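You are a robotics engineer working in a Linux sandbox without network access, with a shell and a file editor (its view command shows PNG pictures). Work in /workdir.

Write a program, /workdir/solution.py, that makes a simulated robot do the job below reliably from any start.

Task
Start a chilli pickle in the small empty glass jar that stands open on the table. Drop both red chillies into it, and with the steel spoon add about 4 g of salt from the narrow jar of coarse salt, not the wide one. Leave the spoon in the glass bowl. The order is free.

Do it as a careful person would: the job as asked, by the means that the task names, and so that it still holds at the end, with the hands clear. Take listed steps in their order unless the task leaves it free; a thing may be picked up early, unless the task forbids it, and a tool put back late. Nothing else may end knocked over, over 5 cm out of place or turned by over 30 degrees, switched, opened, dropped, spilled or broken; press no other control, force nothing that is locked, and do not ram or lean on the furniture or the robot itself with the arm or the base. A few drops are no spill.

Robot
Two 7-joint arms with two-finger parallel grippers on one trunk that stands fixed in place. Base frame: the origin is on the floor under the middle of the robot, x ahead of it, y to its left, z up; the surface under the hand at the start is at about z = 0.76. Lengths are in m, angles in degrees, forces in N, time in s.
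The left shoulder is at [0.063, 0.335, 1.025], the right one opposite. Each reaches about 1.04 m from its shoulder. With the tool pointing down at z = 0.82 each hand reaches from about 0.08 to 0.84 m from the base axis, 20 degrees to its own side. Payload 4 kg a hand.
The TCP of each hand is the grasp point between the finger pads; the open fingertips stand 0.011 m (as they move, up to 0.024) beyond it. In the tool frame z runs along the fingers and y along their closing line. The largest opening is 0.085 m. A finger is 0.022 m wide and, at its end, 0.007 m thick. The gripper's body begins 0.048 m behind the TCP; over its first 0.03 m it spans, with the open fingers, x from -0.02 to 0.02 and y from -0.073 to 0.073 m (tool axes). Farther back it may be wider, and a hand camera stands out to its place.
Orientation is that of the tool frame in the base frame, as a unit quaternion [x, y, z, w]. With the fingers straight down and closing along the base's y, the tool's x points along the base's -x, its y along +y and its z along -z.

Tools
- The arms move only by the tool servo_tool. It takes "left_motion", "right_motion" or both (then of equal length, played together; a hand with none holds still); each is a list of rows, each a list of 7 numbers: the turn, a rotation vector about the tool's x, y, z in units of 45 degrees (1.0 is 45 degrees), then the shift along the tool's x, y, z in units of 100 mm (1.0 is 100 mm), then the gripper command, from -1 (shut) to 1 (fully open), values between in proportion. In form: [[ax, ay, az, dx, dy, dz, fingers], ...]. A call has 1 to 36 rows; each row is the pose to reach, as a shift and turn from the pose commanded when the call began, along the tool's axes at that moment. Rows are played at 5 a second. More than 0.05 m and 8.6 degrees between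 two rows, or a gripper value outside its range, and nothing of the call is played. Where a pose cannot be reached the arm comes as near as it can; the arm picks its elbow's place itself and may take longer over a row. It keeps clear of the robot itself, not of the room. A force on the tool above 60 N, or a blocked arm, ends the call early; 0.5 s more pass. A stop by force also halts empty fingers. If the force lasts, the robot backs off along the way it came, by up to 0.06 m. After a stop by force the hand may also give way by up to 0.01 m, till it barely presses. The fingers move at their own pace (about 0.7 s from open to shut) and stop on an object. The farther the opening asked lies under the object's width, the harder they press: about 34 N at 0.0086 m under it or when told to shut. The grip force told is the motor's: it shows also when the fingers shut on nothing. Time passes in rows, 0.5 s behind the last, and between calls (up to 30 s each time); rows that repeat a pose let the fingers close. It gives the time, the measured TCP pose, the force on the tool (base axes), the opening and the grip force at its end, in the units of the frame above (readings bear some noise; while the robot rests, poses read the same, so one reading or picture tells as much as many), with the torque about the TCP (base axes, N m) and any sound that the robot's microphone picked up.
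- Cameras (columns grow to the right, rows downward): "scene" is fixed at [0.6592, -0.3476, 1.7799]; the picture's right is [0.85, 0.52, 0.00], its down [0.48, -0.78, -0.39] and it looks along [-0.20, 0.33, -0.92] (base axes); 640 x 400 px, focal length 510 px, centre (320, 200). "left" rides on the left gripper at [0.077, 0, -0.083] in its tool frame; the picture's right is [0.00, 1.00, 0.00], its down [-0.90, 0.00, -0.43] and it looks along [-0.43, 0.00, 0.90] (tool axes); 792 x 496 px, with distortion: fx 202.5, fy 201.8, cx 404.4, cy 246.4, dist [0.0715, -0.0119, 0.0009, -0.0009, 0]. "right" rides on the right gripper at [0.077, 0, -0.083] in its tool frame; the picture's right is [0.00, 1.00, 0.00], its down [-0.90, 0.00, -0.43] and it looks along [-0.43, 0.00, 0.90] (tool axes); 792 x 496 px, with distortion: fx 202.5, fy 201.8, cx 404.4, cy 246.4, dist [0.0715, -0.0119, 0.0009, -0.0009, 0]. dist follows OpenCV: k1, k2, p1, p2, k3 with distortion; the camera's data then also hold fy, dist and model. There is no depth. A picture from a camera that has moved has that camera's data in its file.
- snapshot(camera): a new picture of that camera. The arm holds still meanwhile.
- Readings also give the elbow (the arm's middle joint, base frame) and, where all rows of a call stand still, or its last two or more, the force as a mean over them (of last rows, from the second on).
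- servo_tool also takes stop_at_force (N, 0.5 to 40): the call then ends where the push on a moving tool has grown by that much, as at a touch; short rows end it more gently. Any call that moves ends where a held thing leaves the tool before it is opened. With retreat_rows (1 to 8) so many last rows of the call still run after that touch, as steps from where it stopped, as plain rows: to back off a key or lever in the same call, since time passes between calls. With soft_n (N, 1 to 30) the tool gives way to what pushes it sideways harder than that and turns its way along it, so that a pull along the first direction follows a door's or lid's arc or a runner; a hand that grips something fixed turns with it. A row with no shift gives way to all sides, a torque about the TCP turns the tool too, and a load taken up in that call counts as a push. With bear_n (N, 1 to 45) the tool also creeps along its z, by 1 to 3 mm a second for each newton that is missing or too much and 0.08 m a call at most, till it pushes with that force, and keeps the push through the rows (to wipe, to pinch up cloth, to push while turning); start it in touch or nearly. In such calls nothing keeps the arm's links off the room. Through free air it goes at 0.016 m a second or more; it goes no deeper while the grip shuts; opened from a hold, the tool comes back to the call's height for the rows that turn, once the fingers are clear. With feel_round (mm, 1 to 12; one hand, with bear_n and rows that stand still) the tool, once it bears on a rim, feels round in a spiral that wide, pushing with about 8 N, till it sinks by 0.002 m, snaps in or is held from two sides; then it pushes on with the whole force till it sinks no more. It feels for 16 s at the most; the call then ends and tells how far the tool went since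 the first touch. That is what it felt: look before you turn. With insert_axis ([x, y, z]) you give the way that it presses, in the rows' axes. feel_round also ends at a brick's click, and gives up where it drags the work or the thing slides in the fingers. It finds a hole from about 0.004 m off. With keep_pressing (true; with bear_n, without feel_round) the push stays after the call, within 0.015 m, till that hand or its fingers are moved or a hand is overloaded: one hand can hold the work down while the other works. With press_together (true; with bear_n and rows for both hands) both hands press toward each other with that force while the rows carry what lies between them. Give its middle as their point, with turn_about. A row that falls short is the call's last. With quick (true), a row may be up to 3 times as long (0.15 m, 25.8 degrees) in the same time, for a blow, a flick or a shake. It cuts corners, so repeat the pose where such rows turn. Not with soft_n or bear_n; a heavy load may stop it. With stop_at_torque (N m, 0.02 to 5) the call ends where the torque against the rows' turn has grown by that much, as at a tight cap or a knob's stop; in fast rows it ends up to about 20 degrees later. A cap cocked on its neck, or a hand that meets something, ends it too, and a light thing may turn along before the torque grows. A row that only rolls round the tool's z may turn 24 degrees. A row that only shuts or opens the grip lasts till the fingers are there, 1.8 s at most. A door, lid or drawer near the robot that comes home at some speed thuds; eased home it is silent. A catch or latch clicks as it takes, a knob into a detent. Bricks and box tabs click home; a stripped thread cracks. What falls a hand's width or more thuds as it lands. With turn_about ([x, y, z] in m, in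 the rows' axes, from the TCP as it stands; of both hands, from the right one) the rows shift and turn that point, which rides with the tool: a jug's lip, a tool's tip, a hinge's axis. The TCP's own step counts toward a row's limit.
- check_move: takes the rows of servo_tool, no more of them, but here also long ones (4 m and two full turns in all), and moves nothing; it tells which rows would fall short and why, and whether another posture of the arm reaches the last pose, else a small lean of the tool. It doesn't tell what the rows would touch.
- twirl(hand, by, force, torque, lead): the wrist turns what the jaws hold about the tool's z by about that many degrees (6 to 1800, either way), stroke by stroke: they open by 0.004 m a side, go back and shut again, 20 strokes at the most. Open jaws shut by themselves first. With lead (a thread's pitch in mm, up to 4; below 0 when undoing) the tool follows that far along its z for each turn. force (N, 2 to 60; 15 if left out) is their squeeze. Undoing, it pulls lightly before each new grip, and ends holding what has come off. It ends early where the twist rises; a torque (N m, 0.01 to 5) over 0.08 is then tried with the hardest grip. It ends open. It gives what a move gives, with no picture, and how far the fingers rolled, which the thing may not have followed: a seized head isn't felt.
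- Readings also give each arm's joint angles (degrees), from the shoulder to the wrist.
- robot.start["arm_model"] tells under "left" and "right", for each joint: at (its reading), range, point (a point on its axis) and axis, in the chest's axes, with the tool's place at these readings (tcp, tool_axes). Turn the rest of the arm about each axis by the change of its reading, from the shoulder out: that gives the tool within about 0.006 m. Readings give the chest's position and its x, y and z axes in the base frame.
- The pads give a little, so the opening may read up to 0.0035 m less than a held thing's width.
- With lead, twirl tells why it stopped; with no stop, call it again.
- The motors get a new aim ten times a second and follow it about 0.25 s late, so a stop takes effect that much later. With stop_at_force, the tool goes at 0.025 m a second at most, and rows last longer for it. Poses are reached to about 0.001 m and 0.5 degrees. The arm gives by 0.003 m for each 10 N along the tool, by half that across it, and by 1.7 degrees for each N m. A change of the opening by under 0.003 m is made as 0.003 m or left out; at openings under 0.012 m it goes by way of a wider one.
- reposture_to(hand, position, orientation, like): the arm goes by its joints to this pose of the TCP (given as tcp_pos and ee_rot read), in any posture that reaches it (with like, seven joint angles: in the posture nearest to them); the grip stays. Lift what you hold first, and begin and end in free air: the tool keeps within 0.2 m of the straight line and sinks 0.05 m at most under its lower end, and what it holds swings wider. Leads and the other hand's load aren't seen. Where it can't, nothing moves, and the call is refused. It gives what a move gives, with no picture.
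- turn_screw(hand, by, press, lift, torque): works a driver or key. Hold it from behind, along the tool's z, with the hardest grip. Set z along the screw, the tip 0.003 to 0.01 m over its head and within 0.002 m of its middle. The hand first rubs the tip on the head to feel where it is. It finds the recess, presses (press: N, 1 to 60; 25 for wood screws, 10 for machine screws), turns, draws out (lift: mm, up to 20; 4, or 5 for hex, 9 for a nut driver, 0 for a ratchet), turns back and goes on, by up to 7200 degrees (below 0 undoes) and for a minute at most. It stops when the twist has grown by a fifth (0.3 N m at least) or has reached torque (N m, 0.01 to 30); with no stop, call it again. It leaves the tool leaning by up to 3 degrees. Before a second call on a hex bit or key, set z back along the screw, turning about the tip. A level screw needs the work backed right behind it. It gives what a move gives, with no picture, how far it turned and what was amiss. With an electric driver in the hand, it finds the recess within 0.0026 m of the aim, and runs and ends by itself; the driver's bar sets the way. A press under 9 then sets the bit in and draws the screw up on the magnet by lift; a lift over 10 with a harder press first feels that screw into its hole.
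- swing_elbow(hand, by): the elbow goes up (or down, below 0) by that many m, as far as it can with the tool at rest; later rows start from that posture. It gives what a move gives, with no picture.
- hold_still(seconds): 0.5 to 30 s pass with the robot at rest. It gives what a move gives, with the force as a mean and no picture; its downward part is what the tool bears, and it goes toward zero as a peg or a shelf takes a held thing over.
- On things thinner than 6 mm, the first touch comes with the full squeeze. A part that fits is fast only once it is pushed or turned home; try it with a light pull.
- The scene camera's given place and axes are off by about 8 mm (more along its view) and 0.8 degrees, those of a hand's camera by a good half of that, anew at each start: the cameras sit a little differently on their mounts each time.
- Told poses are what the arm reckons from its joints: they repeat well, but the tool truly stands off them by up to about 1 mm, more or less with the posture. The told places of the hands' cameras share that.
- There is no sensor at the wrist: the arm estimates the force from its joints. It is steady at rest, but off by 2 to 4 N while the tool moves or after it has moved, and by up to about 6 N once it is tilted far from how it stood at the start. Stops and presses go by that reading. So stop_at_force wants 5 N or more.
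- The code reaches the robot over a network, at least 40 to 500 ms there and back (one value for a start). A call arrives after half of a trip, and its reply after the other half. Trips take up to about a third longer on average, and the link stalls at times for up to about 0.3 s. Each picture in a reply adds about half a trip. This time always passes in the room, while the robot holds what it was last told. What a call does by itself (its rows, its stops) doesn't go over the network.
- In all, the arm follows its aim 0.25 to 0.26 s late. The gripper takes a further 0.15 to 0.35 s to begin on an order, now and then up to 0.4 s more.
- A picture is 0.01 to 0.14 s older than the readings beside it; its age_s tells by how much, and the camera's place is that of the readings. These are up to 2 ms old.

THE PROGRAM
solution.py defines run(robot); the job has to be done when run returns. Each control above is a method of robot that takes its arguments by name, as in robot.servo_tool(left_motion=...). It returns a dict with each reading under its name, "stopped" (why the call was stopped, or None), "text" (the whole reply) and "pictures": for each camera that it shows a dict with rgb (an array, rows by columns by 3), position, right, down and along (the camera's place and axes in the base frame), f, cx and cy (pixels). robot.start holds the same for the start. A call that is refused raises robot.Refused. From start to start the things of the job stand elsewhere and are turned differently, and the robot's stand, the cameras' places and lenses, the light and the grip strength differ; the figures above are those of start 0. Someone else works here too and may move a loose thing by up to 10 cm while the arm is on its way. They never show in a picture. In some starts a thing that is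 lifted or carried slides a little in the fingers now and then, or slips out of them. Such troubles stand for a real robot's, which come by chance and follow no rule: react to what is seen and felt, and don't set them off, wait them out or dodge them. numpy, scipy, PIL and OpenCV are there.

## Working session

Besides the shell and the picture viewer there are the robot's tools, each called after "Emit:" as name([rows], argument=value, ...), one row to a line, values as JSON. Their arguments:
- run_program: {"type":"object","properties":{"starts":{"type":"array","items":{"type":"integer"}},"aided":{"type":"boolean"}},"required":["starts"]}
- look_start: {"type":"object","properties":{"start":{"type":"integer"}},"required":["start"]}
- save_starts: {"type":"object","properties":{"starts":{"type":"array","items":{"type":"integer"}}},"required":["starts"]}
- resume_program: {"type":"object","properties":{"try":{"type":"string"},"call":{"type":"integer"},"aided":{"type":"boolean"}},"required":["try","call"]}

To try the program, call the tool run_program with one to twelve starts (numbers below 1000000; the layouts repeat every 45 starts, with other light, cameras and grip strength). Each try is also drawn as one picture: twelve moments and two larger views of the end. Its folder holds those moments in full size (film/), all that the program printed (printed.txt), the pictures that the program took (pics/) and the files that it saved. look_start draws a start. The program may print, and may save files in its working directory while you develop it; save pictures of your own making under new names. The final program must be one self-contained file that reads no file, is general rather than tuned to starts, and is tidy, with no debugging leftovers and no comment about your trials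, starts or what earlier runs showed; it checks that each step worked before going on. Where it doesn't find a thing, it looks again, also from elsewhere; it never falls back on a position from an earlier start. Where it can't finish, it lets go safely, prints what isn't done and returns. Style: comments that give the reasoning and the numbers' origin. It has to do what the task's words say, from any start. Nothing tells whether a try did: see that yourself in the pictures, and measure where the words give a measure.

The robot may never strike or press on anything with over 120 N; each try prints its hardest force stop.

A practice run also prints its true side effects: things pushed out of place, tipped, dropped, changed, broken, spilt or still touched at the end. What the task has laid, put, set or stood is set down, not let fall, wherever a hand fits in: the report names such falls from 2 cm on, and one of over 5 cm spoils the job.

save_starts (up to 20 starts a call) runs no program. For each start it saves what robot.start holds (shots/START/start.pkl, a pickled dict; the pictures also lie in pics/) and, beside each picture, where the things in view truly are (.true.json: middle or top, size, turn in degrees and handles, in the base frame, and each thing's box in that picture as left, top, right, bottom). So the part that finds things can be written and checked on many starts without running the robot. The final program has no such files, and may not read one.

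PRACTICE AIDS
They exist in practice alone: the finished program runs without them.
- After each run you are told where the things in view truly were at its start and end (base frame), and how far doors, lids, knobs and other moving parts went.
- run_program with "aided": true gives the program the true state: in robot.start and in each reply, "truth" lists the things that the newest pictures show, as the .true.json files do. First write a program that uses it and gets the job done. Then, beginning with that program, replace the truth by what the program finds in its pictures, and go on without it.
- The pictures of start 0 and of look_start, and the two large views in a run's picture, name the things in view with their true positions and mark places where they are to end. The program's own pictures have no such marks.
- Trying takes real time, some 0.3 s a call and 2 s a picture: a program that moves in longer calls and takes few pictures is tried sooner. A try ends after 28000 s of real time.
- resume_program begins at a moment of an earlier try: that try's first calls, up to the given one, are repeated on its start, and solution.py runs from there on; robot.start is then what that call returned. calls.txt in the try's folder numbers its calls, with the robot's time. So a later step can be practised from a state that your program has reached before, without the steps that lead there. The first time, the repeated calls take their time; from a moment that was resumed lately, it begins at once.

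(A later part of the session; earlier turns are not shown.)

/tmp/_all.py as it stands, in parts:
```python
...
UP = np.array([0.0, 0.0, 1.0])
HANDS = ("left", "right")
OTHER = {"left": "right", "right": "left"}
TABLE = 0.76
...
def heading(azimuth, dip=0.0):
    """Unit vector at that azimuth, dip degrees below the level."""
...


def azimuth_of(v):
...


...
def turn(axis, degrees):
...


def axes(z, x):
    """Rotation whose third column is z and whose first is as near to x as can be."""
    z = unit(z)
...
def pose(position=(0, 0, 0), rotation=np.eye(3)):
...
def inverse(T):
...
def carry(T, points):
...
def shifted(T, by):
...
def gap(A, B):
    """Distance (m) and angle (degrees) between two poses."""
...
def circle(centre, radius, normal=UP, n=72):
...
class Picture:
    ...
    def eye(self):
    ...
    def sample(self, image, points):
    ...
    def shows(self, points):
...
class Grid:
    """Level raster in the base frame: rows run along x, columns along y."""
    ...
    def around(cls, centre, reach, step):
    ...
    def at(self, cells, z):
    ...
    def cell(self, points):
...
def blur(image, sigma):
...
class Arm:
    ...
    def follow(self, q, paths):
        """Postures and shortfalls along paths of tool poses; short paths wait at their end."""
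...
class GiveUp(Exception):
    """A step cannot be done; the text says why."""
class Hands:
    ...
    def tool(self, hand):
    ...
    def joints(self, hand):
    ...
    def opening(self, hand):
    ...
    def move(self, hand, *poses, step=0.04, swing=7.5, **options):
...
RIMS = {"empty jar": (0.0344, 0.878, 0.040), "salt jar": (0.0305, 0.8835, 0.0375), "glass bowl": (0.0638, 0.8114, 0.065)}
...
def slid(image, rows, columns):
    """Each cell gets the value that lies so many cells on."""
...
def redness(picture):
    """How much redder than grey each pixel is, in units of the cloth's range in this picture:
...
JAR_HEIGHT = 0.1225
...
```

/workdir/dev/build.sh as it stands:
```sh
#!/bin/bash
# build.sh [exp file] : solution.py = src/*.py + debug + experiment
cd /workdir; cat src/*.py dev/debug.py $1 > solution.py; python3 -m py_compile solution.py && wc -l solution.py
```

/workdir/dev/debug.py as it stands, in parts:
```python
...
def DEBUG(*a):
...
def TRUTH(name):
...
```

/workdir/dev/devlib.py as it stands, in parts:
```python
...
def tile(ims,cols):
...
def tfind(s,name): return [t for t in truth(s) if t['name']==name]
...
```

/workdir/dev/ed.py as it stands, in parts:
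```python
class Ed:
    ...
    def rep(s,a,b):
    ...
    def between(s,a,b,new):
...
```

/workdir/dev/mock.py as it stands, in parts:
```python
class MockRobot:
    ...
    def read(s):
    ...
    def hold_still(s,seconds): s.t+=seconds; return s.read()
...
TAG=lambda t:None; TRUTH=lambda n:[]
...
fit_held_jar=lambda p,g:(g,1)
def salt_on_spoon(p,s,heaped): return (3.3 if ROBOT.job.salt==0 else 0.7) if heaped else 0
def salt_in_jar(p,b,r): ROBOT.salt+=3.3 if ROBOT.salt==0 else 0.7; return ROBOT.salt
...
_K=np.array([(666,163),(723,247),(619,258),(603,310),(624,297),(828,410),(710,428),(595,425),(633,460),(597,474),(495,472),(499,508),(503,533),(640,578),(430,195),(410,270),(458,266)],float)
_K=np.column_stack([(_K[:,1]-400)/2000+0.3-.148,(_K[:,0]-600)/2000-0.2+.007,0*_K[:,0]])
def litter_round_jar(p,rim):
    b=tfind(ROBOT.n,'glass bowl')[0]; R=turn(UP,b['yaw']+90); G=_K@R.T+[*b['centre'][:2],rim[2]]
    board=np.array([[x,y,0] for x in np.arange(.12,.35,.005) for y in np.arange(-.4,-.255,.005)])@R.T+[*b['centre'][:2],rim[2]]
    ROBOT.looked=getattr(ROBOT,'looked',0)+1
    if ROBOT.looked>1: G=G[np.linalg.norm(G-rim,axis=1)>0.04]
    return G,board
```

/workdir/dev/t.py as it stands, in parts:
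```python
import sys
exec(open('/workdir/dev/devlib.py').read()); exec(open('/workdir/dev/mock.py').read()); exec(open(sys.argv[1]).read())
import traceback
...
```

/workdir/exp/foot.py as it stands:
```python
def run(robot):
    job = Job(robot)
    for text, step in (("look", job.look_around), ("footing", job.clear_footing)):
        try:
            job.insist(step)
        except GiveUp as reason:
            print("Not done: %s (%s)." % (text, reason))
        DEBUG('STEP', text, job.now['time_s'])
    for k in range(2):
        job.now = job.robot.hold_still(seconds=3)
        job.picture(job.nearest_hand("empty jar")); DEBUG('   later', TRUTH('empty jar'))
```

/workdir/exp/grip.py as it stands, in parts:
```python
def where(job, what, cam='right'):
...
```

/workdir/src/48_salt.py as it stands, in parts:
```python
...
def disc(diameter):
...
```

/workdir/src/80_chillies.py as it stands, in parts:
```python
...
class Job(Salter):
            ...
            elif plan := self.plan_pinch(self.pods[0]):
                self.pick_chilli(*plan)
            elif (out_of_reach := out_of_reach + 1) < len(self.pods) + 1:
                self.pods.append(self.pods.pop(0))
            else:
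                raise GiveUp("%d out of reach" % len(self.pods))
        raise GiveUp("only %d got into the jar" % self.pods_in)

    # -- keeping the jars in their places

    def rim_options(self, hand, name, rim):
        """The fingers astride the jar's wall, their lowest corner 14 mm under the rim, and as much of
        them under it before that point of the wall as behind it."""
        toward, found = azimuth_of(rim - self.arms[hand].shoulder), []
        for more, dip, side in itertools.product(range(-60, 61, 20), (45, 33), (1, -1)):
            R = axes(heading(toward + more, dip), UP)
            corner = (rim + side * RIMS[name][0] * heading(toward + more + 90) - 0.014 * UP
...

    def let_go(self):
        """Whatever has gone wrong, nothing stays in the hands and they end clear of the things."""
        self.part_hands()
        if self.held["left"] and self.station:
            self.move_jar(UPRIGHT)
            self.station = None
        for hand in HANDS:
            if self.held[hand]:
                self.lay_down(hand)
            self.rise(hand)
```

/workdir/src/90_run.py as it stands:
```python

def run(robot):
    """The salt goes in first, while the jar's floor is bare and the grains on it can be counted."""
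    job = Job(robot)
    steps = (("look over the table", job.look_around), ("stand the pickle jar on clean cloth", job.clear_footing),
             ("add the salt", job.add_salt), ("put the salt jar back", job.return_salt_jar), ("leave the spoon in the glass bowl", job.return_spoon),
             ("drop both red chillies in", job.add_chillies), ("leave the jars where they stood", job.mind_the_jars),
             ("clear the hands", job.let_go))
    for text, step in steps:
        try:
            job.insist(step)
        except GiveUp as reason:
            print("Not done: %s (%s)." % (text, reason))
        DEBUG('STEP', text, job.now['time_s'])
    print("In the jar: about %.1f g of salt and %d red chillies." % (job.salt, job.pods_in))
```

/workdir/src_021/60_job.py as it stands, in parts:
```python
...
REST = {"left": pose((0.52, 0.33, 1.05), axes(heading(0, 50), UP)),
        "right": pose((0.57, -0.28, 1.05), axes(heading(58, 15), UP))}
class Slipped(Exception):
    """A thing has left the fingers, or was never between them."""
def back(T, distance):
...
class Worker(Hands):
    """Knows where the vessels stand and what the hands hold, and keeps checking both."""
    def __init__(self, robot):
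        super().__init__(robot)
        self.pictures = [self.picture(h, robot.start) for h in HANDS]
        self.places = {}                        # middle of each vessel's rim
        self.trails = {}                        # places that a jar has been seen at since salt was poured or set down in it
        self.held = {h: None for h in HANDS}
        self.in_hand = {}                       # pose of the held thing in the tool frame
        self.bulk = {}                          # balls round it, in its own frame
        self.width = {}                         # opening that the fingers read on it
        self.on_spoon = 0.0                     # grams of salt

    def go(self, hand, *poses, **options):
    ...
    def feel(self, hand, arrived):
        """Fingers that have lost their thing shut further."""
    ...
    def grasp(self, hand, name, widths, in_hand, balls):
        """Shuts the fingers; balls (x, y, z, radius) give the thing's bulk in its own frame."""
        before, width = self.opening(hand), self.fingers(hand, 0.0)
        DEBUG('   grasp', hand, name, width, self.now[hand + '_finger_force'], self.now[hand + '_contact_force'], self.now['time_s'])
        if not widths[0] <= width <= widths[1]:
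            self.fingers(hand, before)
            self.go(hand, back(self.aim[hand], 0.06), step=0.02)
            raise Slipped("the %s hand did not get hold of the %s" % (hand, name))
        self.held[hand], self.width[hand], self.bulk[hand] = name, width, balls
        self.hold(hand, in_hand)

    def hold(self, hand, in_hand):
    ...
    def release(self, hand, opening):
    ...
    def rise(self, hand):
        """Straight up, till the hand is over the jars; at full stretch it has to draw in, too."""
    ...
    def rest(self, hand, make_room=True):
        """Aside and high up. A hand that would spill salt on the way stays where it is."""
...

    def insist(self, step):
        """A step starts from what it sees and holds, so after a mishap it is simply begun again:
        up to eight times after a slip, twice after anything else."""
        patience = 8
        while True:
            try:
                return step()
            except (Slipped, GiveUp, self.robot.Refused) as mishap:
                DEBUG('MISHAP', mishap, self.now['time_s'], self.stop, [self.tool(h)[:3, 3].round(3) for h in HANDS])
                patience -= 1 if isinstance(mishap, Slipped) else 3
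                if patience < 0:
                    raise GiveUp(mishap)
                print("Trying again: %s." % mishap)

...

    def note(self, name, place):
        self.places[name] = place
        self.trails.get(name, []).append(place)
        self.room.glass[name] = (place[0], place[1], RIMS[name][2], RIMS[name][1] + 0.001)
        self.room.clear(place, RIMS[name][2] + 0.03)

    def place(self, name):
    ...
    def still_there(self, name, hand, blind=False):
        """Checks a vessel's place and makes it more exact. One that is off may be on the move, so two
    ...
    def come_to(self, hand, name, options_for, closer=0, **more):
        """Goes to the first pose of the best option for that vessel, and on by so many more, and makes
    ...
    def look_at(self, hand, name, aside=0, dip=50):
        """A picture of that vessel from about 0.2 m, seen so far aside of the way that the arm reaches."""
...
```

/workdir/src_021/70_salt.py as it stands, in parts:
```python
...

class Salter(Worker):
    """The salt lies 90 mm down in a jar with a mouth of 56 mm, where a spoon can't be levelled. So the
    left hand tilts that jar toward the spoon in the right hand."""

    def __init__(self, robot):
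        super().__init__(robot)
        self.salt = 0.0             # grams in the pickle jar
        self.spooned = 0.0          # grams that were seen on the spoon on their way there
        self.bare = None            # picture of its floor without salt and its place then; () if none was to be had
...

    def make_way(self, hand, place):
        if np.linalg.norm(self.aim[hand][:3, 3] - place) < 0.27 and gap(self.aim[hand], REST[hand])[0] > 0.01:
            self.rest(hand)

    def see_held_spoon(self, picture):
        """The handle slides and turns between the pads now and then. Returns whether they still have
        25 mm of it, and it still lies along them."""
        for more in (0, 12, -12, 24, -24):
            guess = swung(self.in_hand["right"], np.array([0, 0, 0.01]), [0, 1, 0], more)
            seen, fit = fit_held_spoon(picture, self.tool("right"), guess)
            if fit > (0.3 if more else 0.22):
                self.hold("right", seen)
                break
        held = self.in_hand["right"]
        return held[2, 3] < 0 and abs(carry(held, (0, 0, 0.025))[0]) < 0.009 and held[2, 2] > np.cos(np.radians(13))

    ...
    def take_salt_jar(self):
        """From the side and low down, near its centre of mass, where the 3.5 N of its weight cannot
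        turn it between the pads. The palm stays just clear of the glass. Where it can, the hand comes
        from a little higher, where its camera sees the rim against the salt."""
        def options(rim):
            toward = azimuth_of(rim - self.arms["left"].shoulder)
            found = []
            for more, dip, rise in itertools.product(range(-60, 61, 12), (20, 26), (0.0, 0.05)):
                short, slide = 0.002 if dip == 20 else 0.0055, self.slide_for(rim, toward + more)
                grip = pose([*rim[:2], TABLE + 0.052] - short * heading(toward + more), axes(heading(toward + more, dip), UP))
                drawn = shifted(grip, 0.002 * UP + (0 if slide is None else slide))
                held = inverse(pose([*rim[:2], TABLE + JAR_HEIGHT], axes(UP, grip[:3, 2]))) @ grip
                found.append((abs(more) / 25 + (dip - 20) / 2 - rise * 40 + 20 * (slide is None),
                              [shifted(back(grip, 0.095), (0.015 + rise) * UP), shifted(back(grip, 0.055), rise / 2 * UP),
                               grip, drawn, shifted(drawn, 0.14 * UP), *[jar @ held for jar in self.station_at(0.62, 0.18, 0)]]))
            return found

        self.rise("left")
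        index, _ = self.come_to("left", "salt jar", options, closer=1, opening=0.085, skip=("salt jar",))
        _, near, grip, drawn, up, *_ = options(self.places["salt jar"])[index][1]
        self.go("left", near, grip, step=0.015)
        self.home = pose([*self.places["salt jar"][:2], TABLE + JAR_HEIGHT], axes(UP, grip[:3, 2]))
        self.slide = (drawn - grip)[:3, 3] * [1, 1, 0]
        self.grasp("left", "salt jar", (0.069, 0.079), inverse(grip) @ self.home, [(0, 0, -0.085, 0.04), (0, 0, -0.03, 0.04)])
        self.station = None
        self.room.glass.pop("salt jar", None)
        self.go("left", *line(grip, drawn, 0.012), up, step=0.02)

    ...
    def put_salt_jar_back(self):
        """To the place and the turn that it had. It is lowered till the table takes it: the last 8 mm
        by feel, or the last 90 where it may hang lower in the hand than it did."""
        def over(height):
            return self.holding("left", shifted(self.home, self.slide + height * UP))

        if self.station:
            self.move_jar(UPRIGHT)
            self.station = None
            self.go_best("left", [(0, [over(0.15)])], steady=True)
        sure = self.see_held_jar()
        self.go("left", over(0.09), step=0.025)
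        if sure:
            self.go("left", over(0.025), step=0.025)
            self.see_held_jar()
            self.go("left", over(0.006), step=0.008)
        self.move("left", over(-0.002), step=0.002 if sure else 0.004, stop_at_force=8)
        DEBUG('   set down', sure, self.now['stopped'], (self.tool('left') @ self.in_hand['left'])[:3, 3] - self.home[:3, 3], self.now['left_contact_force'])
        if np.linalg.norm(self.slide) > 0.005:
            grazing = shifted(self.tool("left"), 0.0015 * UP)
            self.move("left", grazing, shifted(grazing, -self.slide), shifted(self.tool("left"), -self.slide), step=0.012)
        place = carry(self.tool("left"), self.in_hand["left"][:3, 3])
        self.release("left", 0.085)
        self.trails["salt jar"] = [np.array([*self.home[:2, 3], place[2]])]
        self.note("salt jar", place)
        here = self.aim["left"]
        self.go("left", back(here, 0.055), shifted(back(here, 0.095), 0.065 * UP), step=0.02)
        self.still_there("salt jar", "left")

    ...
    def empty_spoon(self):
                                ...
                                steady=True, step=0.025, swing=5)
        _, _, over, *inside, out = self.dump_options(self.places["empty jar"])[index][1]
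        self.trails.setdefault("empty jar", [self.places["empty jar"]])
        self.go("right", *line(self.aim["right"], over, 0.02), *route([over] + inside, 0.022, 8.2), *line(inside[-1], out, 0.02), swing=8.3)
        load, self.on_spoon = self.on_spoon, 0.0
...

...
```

```bash
cd /workdir && cp -r src src_023
python3 - <<'EOF'
exec(open('/workdir/dev/ed.py').read())
e=Ed('src/48_salt.py')
e.between('def litter_round_jar','def salt_on_spoon','''def dots(picture, points, rim):
    """How much paler each of these points of the cloth, 0.5 mm apart, is than all of the ring 3.5 mm round it.
    Masked where the gripper or the jar's rim and shoulder hide it."""
    seen = cv2.erode(np.uint8(picture.shows(points)), disc(17)) > 0
    for radius, z in ((0.034, rim[2]), (0.038, rim[2] - 0.02)):
        through = picture.eye + (points - picture.eye) * (picture.eye[2] - z) / (picture.eye[2] - TABLE)
        seen &= np.abs(np.linalg.norm((through - rim)[..., :2], axis=-1) - radius) > 0.005
    pale = np.log(blur(picture.sample(np.float32(picture.rgb[..., 1:].mean(2)), points), 1) + 20)
    dot = pale - np.max([slid(pale, x, y) for x, y, _ in circle((0, 0, 0), 7, n=24)], 0)
    return np.ma.array(cv2.dilate(dot, disc(5)), mask=~seen)


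def stray_grains(grid, layers):
    """A grain on the cloth scores 0.3 to 0.9 as a dot, the cloth's own threads and stitches hardly 0.24.
    Glints on the glass lie elsewhere in each picture, and drop out of the median."""
    parts, count = ndimage.label(np.ma.median(np.ma.stack(layers), 0).filled(0) > 0.24)
    return grid.at(np.reshape(ndimage.center_of_mass(parts > 0, parts, range(1, count + 1)), (-1, 2)), 0)[:, :2]


def litter_round_jar(pictures, rim):
    """What lies under and round the standing jar: the places of stray grains, and of everything bigger."""
    grid = Grid.around(rim, 0.17, 0.0005)
    points = grid.points(TABLE + 0.001)
    layers, colours = [dots(p, points, rim) for p in pictures], []
    for p, layer in zip(pictures, layers):
        light = blur(p.sample(np.float32(p.rgb[..., 0]), points), 1)
        colours.append(np.ma.array([p.sample(redness(p), points), light / np.median(light[~layer.mask])], mask=[layer.mask] * 2))
    red, light = np.float32(np.ma.median(np.ma.stack(colours), 0).filled(0))
    # The cloth has red within 25 mm everywhere; a board or a saucer has none. Herbs are green, twigs dark.
    red = blur(red, 2)
    things = (cv2.morphologyEx(red, cv2.MORPH_CLOSE, disc(101)) < 0.3) | (red < -0.3) | (red > 1.5) | (light < 0.4)
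    things &= np.linalg.norm((points - rim)[..., :2], axis=-1) > 0.045
    return stray_grains(grid, layers), points[::4, ::4, :2][things[::4, ::4]]


def grains_under_jar(pictures, rims):
    """Stray grains, seen through the jar in the hand. Dots that move along with it are glints or its contents."""
    grids = [Grid.around(rim, 0.07, 0.0005) for rim in rims]
    layers = np.ma.stack([dots(p, grid.points(TABLE + 0.001), rim) for p, grid, rim in zip(pictures, grids, rims)])
    layers[:, cv2.dilate(np.uint8(layers.min(0).filled(0) > 0.05), disc(9)) > 0] = np.ma.masked
    shifts = [np.rint(grids[0].cell(grid.low)).astype(int) for grid in grids]
    grains = stray_grains(grids[0], [np.roll(layer, shift, (0, 1)) for layer, shift in zip(layers, shifts)])
    return grains[np.linalg.norm(grains - rims[0][:2], axis=1) < 0.056]


''')
e=Ed('src/60_job.py')
e.rep('''        self.trails = {}                        # places that a jar has been seen at since salt was poured or set down in it
''','''        self.homes = {}                         # where that belongs
        self.trails = {}                        # times and places of its sightings since it was last set down
''')
e.rep('''        self.held[hand], self.width[hand], self.bulk[hand] = name, width, balls
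''','''        self.held[hand], self.width[hand], self.bulk[hand] = name, width, balls
        self.trails.pop(name, None)
''')
e.rep('''    def note(self, name, place):
        self.places[name] = place
        self.trails.get(name, []).append(place)
''','''    def creeps(self, name):
        places = np.reshape([place for _, place in self.trails.get(name, [])], (-1, 3))
        return np.sum(np.linalg.norm(np.diff(places, axis=0), axis=1) > 0.004) > 1

    def note(self, name, place):
        """A vessel belongs where it first stood, or where someone has set it since. That shows as one long
        step, whereas a jar that creeps makes many short ones, of 12 mm a second at the most."""
        self.homes.setdefault(name, place)
        if name in self.trails:
            time, last = self.trails[name][-1]
            if np.linalg.norm(place - last) > max(0.045, 0.012 * (self.now["time_s"] - time) * self.creeps(name)):
                self.homes[name] = self.homes[name] + place - last
                DEBUG('   SOMEONE moved', name, (place - last).round(3))
                del self.trails[name]
        self.trails.setdefault(name, []).append((self.now["time_s"], place))
        self.places[name] = place
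''')
e=Ed('src/70_salt.py')
e.rep('class Salter(Worker):','class Salter(Keeper):')
e.between('    def make_way(self','    def see_held_spoon','')
e.rep('''        self.home = pose([*self.places["salt jar"][:2], TABLE + JAR_HEIGHT], axes(UP, grip[:3, 2]))
        self.slide = (drawn - grip)[:3, 3] * [1, 1, 0]
        self.grasp("left", "salt jar", (0.069, 0.079), inverse(grip) @ self.home, [(0, 0, -0.085, 0.04), (0, 0, -0.03, 0.04)])
''','''        jar, self.home = (pose([*where["salt jar"][:2], TABLE + JAR_HEIGHT], axes(UP, grip[:3, 2])) for where in (self.places, self.homes))
        self.slide = (drawn - grip + jar - self.home)[:3, 3] * [1, 1, 0]
        self.grasp("left", "salt jar", (0.069, 0.079), inverse(grip) @ jar, [(0, 0, -0.085, 0.04), (0, 0, -0.03, 0.04)])
''')
e.rep('''        self.trails["salt jar"] = [np.array([*self.home[:2, 3], place[2]])]
''','')
e.rep('''        self.trails.setdefault("empty jar", [self.places["empty jar"]])
''','')
e=Ed('src/60_job.py')
e.rep('''    def insist(self, step):''','''    def make_way(self, hand, place):
        if np.linalg.norm(self.aim[hand][:3, 3] - place) < 0.27 and gap(self.aim[hand], REST[hand])[0] > 0.01:
            self.rest(hand)

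    def insist(self, step):''')
e=Ed('src/80_chillies.py')
e.between('    # -- keeping the jars in their places','    def let_go','')
open('/workdir/src/65_keeping.py','w').write('''

# ---------------------------------------------------------------- keeping the jars in their places

HOVER = 0.017               # a jar that is only shifted is lifted no higher than it could safely fall
FOOT = 0.043                # a grain this far from a jar's axis is clear of its foot


class Keeper(Worker):
    """There are stray grains on the cloth. A jar that stands on one rides on it from the first jolt on,
    and creeps away by several mm a second. So such a jar is stood on clean cloth, close to its place."""

    def nearest_hand(self, name):
        free = [hand for hand in HANDS if not self.held[hand]]
        if not free:
            raise GiveUp("no hand is free")
        hand = min(free, key=lambda h: np.linalg.norm(self.arms[h].shoulder - self.place(name)))
        self.make_way(OTHER[hand], self.places[name])
        self.rise(hand)
        return hand

    def look_down_on(self, hand, name):
        """Four pictures from 0.26 m over the cloth, so that each spot is clear of the rim in some. The open
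        fingers pass 20 mm over the glass; the flatter the hand has to lie, the further back it stays."""
        camera = (inverse(self.pictures[0].tool) @ self.pictures[0].place())[:3, 3]

        def options(rim):
            toward, found = azimuth_of(rim - self.arms[hand].shoulder), []
            for more, (dip, short) in itertools.product(range(-45, 46, 15), ((55, 0), (45, 0.01), (35, 0.04), (25, 0.08))):
                R = axes(heading(toward + more, dip), UP)
                eyes = [rim + 0.145 * UP + axes(UP, heading(toward + more)) @ [ahead - short, aside, 0]
                        for ahead, aside in ((-0.06, 0), (-0.01, 0.05), (-0.01, -0.05), (0, 0))]
                found.append((abs(more) / 30 + 100 * short, [pose(eye - R @ camera, R) for eye in eyes]))
            return found

        index, picture = self.come_to(hand, name, options, opening=0.085)
        pictures = [picture]
        for view in options(self.places[name])[index][1][1:]:
            self.go(hand, view)
            TAG('down')
            pictures.append(self.picture(hand))
        return litter_round_jar(pictures, self.places[name])

    def take_by_neck(self, hand, name):
        """The fingertips go either side of the neck, their lowest corner 12 mm under the rim and as much
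        of them before its widest point as behind it. The camera then looks down through the mouth."""
        def options(rim):
            toward, found = azimuth_of(rim - self.arms[hand].shoulder), []
            for more, dip in itertools.product(range(-60, 61, 15), (50, 43, 35)):
                R = axes(heading(toward + more, dip), UP)
                corner = rim - 0.012 * UP + 0.012 / np.tan(np.radians(2 * dip)) * heading(toward + more)
                grip = pose(corner - R @ [-0.011, 0, 0.017], R)
                found.append((abs(more) / 30 + (50 - dip) / 5, [shifted(back(grip, 0.03), 0.07 * UP), shifted(grip, 0.02 * UP), grip,
                                                                shifted(grip, self.homes[name] - rim + HOVER * UP)]))
            return found

        index, _ = self.come_to(hand, name, options, closer=1, opening=0.085, skip=(name,))
        _, over, grip, _ = options(self.places[name])[index][1]
        if not self.move(hand, over, grip, step=0.005, stop_at_force=8):
            self.go(hand, shifted(over, 0.02 * UP))
            raise Slipped("the %s moved from under the fingers" % name)
        self.grasp(hand, name, 2 * RIMS[name][0] + np.array([-0.007, 0.008]), inverse(grip) @ pose(self.places[name]), [])

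    def look_through_jar(self, hand, hover):
        """The grains under the jar as it hovers there, from three pictures 14 mm apart."""
        level, pictures = axes(UP, hover[:3, 2]), []
        for offset in ((0, 0, 0), (-0.012, 0.007, 0), (-0.012, -0.007, 0)):
            self.go(hand, shifted(hover, level @ offset), step=0.015)
            TAG('through')
            pictures.append(self.picture(hand))
        return grains_under_jar(pictures, [carry(p.tool, self.in_hand[hand][:3, 3]) for p in pictures])

    def free_spots(self, hand, name, things):
        """Places within 44 mm of the jar's own that the hand can bring it to, and the cost of each."""
        home, rim, grip = self.homes[name][:2], self.places[name][:2], self.aim[hand]
        spots = Grid.around(home, 0.042, 0.003).points(0).reshape(-1, 3)[:, :2]
        spots = spots[np.linalg.norm(spots - home, axis=1) < 0.044]
        ways = [[shifted(grip, [*(spot - rim), HOVER])] for spot in spots]
        effort = self.costs(hand, *self.arms[hand].follow(np.tile(self.joints(hand), (len(ways), 1)), ways), self.opening(hand), (name,))
        walls = [circle((x, y, 0), radius + 0.015)[:, :2] for other, (x, y, radius, _) in self.room.glass.items() if other != name]
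        room = cKDTree(np.vstack([things, *walls, home + 1])).query(spots)[0]
        free = (effort < 100) & (room > FOOT) | (np.linalg.norm(spots - home, axis=1) < 0.001)
        return spots[free], (np.linalg.norm(spots - home, axis=1) + 3 * np.maximum(0, 0.052 - room))[free]

    def stand_on_clean_cloth(self, hand, name, grains, things):
        """Grains that a jar is lifted off skip away by up to 40 mm, so it hovers and looks before it is set
        down. Where no spot is clean, it is dabbed on the one with the fewest grains, to make those skip.
        What is still in the very same place after that is no grain, but a stitch of the cloth."""
        def apart(points, others):
            return cKDTree(np.vstack([others, (9, 9)])).query(points)[0]

        def over(spot, height):
            return shifted(grip, [*(spot - self.places[name][:2]), height])

        self.take_by_neck(hand, name)
        spots, costs = self.free_spots(hand, name, things)
        grip, spot, stitches = self.aim[hand], self.places[name][:2], np.zeros((0, 2))
        try:
            for dabs in range(8):
                beneath = apart(grains, spot)
                dabbed, grains, looked = grains[beneath < 0.034], grains[beneath > 0.04], np.zeros((0, 2))
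                while apart(spot, looked) > 0.008 and len(looked) < 5:
                    seen = self.look_through_jar(hand, over(spot, HOVER))
                    stitches = np.vstack([stitches, seen[apart(seen, dabbed) < 0.0015]])
                    grains = np.vstack([grains, seen[(apart(seen, stitches) > 0.0025) & (apart(seen, grains) > 0.003)]])
                    looked, nearest = np.vstack([looked, spot]), apart(spots, grains)
                    dirt = np.clip((FOOT + 0.004 - np.linalg.norm(spots[:, None] - grains, axis=-1)) / 0.004, 0, 1).sum(1)
                    clean = (nearest > FOOT) & (apart(spots, self.homes[name][:2]) < 0.033 + 0.004 * dabs)
                    spot = spots[np.argmin(costs + 0.02 * dirt + ~(clean if clean.any() else nearest < 0.032))]
                    DEBUG('   hover', dabs, ((looked[-1] - self.homes[name][:2]) * 1000).round(), 'seen', ((seen - self.homes[name][:2]) * 1000).round().tolist(), 'stitches', len(stitches), 'clean', clean.sum(), ((spot - self.homes[name][:2]) * 1000).round(), TRUTH(name))
                self.go(hand, over(spot, HOVER), step=0.015)
                self.feel(hand, self.move(hand, over(spot, -0.001), step=0.004, stop_at_force=8))
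                DEBUG('   set', self.stop, self.now[hand + '_contact_force'], self.tool(hand)[2, 3] - grip[2, 3])
                if clean.any():
                    break
        finally:
            if self.held[hand]:
                self.move(hand, shifted(self.aim[hand], min(0, grip[2, 3] - self.aim[hand][2, 3]) * UP), step=0.004, stop_at_force=8)
                self.release(hand, 0.085)
            self.note(name, np.array([*carry(self.tool(hand), self.in_hand[hand][:3, 3])[:2], RIMS[name][1]]))
            self.go(hand, shifted(self.aim[hand], 0.025 * UP), shifted(back(self.aim[hand], 0.03), 0.09 * UP), step=0.025)

    def stays(self, hand, name):
        """Whether the jar is within 46 mm of its place and at rest: two looks then agree to 0.3 mm."""
        if not self.still_there(name, hand):
            self.look_at(hand, name)
        before = self.places[name]
        self.now = self.robot.hold_still(seconds=4.0)
        return (bool(self.still_there(name, hand)) and np.linalg.norm(self.places[name] - before) < 0.001
                and np.linalg.norm(self.places[name] - self.homes[name]) < 0.046)

    def settle(self, hand, name):
        for _ in range(3):
            if self.stays(hand, name):
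                return
            self.stand_on_clean_cloth(hand, name, *self.look_down_on(hand, name))
        if not self.stays(hand, name):
            raise GiveUp("the %s does not stay where it is set" % name)

    def clear_footing(self):
        """Before anything is dropped into the pickle jar. Through its foot a grain can be too faint to
        see, so those close by are taken as a sign, too."""
        hand = self.nearest_hand("empty jar")
        grains, things = self.look_down_on(hand, "empty jar")
        DEBUG('   grains', [g for g in ((grains - self.places['empty jar'][:2]) * 1000).round().tolist() if np.hypot(*g) < 90], TRUTH('empty jar'))
        if np.any(np.linalg.norm(grains - self.places["empty jar"][:2], axis=1) < 0.06):
            self.stand_on_clean_cloth(hand, "empty jar", grains, things)
        self.settle(hand, "empty jar")

    def mind(self, name):
        hand = self.nearest_hand(name)
        self.look_at(hand, name)
        self.settle(hand, name)
''')
open('/workdir/src/90_run.py','w').write('''

def run(robot):
    """The salt goes in first, while the jar's floor is bare and the grains on it can be counted. Where
    a step fails, the others are still done, and then it and those after it get a second turn."""
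    job = Job(robot)
    steps = [("look over the table", job.look_around),
             ("stand the pickle jar on clean cloth", job.clear_footing),
             ("add the salt", job.add_salt),
             ("put the salt jar back", job.return_salt_jar),
             ("leave the spoon in the glass bowl", job.return_spoon),
             ("keep the pickle jar still", lambda: job.creeps("empty jar") and job.mind("empty jar")),
             ("drop both red chillies in", job.add_chillies),
             ("leave the salt jar in its place", lambda: job.mind("salt jar")),
             ("leave the pickle jar in its place", lambda: job.mind("empty jar"))]

    def attempt(steps):
        failed = {}
        for text, step in steps:
            try:
                job.insist(step)
            except GiveUp as reason:
                failed[text] = reason
            DEBUG('STEP', text, job.now['time_s'], failed.get(text))
        return failed

    failed = attempt(steps[:2])
    failed = attempt(steps[2:])
    if failed:
        failed = attempt(itertools.dropwhile(lambda step: step[0] not in failed, steps))
    for text, reason in {**failed, **attempt([("clear the hands", job.let_go)])}.items():
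        print("Not done: %s (%s)." % (text, reason))
    print("In the jar: about %.1f g of salt and %d red chillies." % (job.salt, job.pods_in))
''')
e=Ed('dev/mock.py')
e.between('def litter_round_jar',None,'''def _G():
    if not hasattr(ROBOT,'G'):
        b=tfind(ROBOT.n,'glass bowl')[0]; R=turn(UP,b['yaw']+90); ROBOT.G=(_K@R.T+[*b['centre'][:2],0])[:,:2]
        ROBOT.board=(np.array([[x,y,0] for x in np.arange(.12,.35,.005) for y in np.arange(-.4,-.255,.005)])@R.T+[*b['centre'][:2],0])[:,:2]; ROBOT.rng=np.random.default_rng(ROBOT.n)
    return ROBOT.G
def litter_round_jar(p,rim): return _G().copy(),ROBOT.board
def grains_under_jar(p,rims): return _G()[np.linalg.norm(_G()-rims[0][:2],axis=1)<0.056]
_mv=Job.move
def _move(s,hand,*P,**k):
    r=_mv(s,hand,*P,**k)
    if k.get('stop_at_force')==8 and len(P) in(1,2) and abs(s.opening(hand)-0.07)<0.02 and s.tool(hand)[2,3]>0.87 and s.tool(hand)[2,3]<0.9 and abs(s.grip[hand])==1:
        G=_G()
        for g in G:
            if np.linalg.norm(g-s.tool(hand)[:2,3])<0.039: g+=ROBOT.rng.uniform(0.01,0.04)*heading(ROBOT.rng.uniform(0,360))[:2]
    return r
Job.move=_move
''')
open('/workdir/exp/foot.py','w').write('''def run(robot):
    job = Job(robot)
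    for step in (job.look_around, job.clear_footing):
        try: job.insist(step)
        except GiveUp as e: DEBUG('FAILED', e)
        DEBUG('STEP', step.__name__, job.now['time_s'])
    hand = job.nearest_hand('empty jar')
    for k in range(2):
        job.now = job.robot.hold_still(seconds=3); job.picture(hand); DEBUG('   later', TRUTH('empty jar'), job.homes['empty jar'].round(3))
''')
EOF
python3 dev/t.py exp/foot.py 23 5 20 18 4 0 2>&1 | cut -c1-250
```

```text
== start 23
STEP look_around 17.0
   grains [[-73.0, -4.0], [-47.0, -12.0], [-53.0, -2.0], [12.0, 41.0], [10.0, -17.0], [28.0, 3.0], [35.0, -16.0], [34.0, -66.0], [52.0, -64.0], [64.0, -62.0], [87.0, 6.0]] []
   grasp right empty jar 0.0693 0.0 [0.0, 0.0, 0.0] 31.8
   hover 0 [0. 0.] seen [[-47.0, -12.0], [-53.0, -2.0], [12.0, 41.0], [-9.0, -40.0], [38.0, 12.0], [35.0, -16.0]] stitches 0 clean 0 [-9. 18.] []
   hover 0 [-9. 18.] seen [[-47.0, -12.0], [-53.0, -2.0], [12.0, 41.0], [38.0, 12.0], [35.0, -16.0]] stitches 0 clean 0 [-9. 18.] []
   set None [0.0, 0.0, 0.0] -0.0012358361102958737
   hover 1 [-9. 18.] seen [[-47.0, -12.0], [-53.0, -2.0], [30.0, 17.0], [38.0, 12.0], [35.0, -16.0]] stitches 0 clean 13 [-18.  30.] []
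   hover 1 [-18.  30.] seen [[-47.0, -12.0], [-53.0, -2.0], [30.0, 17.0]] stitches 0 clean 13 [-18.  30.] []
   set None [0.0, 0.0, 0.0] -0.0012562752466928062
STEP clear_footing 65.3
   later [] [ 0.792 -0.021  0.878]
   later [] [ 0.792 -0.021  0.878]
t 76 reposes 0 pics 26 cpu 1.1
== start 5
STEP look_around 16.2
   grains [[-75.0, -11.0], [-82.0, 0.0], [-16.0, 43.0], [-18.0, -15.0], [-0.0, 5.0], [7.0, -14.0], [6.0, -65.0], [24.0, -63.0], [36.0, -61.0], [59.0, 8.0]] []
   grasp right empty jar 0.0693 0.0 [0.0, 0.0, 0.0] 31.2
   hover 0 [0. 0.] seen [[-16.0, 43.0], [-5.0, -46.0], [-6.0, 29.0], [-2.0, -6.0]] stitches 0 clean 0 [3. 0.] []
   set None [0.0, 0.0, 0.0] 0.0006455834751323275
   hover 1 [3. 0.] seen [[-16.0, 43.0], [-5.0, -46.0], [16.0, 36.0], [10.0, -6.0], [59.0, 8.0]] stitches 0 clean 2 [-33.   0.] []
   hover 1 [-33.   0.] seen [[-75.0, -11.0], [-82.0, 0.0], [-16.0, 43.0], [-5.0, -46.0], [10.0, -6.0]] stitches 0 clean 2 [-33.   0.] []
   set None [0.0, 0.0, 0.0] 0.0005808499111888965
STEP clear_footing 60.2
   later [] [ 0.87  -0.073  0.878]
   later [] [ 0.87  -0.073  0.878]
t 67 reposes 0 pics 23 cpu 2.0
== start 20
STEP look_around 17.2
   grains [[-68.0, 57.0], [-63.0, 5.0], [-37.0, -3.0], [-43.0, 8.0], [22.0, 51.0], [20.0, -7.0], [38.0, 12.0], [45.0, -6.0], [44.0, -57.0], [62.0, -55.0]] []
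   grasp left empty jar 0.0693 0.0 [0.0, 0.0, 0.0] 32.4
   hover 0 [0. 0.] seen [[-55.0, 2.0], [-43.0, 8.0], [22.0, 51.0], [7.0, -8.0], [38.0, 12.0], [45.0, -6.0]] stitches 0 clean 0 [ -3. -15.] []
   hover 0 [ -3. -15.] seen [[-55.0, 2.0], [-43.0, 8.0], [7.0, -8.0], [38.0, 12.0], [45.0, -6.0]] stitches 0 clean 0 [ -3. -15.] []
   set None [0.0, 0.0, 0.0] -0.0011155980956323308
   hover 1 [ -3. -15.] seen [[-55.0, 2.0], [-43.0, 8.0], [27.0, 1.0], [38.0, 12.0], [45.0, -6.0]] stitches 0 clean 0 [  0. -15.] []
   set None [0.0, 0.0, 0.0] -0.0011164479468802613
   hover 2 [  0. -15.] seen [[-43.0, 8.0], [40.0, 0.0], [38.0, 12.0], [45.0, -6.0]] stitches 0 clean 12 [ -3. -15.] []
   set None [0.0, 0.0, 0.0] -0.001115598095588366
STEP clear_footing 69.1
   later [] [0.832 0.019 0.878]
   later [] [0.832 0.019 0.878]
t 80 reposes 0 pics 26 cpu 1.1
== start 18
STEP look_around 16.6
   grains [[-45.0, -63.0], [-21.0, -51.0], [-33.0, -48.0], [-17.0, 29.0], [23.0, -13.0], [21.0, 13.0], [39.0, 5.0], [75.0, -32.0], [86.0, -18.0], [61.0, 57.0]] []
   grasp left empty jar 0.0693 0.1 [0.0, 0.0, 0.0] 31.6
   hover 0 [0. 0.] seen [[-21.0, -51.0], [-22.0, 7.0], [39.0, -4.0], [-14.0, -2.0], [39.0, 5.0]] stitches 0 clean 0 [-9.  0.] []
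   hover 0 [-9.  0.] seen [[-21.0, -51.0], [-33.0, -48.0], [-22.0, 7.0], [39.0, -4.0], [-14.0, -2.0], [39.0, 5.0]] stitches 0 clean 0 [-9.  0.] []
   set None [0.0, 0.0, 0.0] -0.001020317434331952
   hover 1 [-9.  0.] seen [[-21.0, -51.0], [-33.0, -48.0], [-47.0, -6.0], [39.0, -4.0], [3.0, 14.0], [39.0, 5.0]] stitches 0 clean 0 [-6. 18.] []
   hover 1 [-6. 18.] seen [[-47.0, -6.0], [39.0, -4.0], [3.0, 14.0], [39.0, 5.0]] stitches 0 clean 0 [-6. 18.] []
   set None [0.0, 0.0, 0.0] -0.001005009647979782
   hover 2 [-6. 18.] seen [[-47.0, -6.0], [39.0, -4.0], [1.0, -5.0], [39.0, 5.0]] stitches 0 clean 14 [-12.  39.] []
   hover 2 [-12.  39.] seen [[1.0, -5.0]] stitches 0 clean 14 [-12.  39.] []
   set None [0.0, 0.0, 0.0] -0.0009875169599047329
STEP clear_footing 77.3
   later [] [0.996 0.13  0.878]
   later [] [0.996 0.13  0.878]
t 84 reposes 0 pics 32 cpu 1.4
== start 4
STEP look_around 16.6
   grains [[7.0, 13.0], [49.0, 41.0], [55.0, -10.0], [81.0, -19.0], [75.0, -8.0]] []
   grasp left empty jar 0.0693 0.1 [0.0, 0.0, 0.0] 32.0
   hover 0 [0. 0.] seen [[-31.0, 10.0], [55.0, -10.0]] stitches 0 clean 51 [  9. -15.] []
   hover 0 [  9. -15.] seen [[-31.0, 10.0], [55.0, -10.0]] stitches 0 clean 51 [  9. -15.] []
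   set None [0.0, 0.0, 0.0] -0.0010505956218186396
STEP clear_footing 53.1
   later [] [0.664 0.085 0.878]
   later [] [0.664 0.085 0.878]
t 60 reposes 0 pics 20 cpu 1.7
== start 0
STEP look_around 16.8
   grains [[58.0, -24.0]] []
STEP clear_footing 29.0
   later [] [ 0.629 -0.146  0.878]
   later [] [ 0.629 -0.146  0.878]
t 37 reposes 0 pics 12 cpu 0.7
```

```bash
cd /workdir && dev/build.sh exp/foot.py
```

```text
2217 solution.py
```

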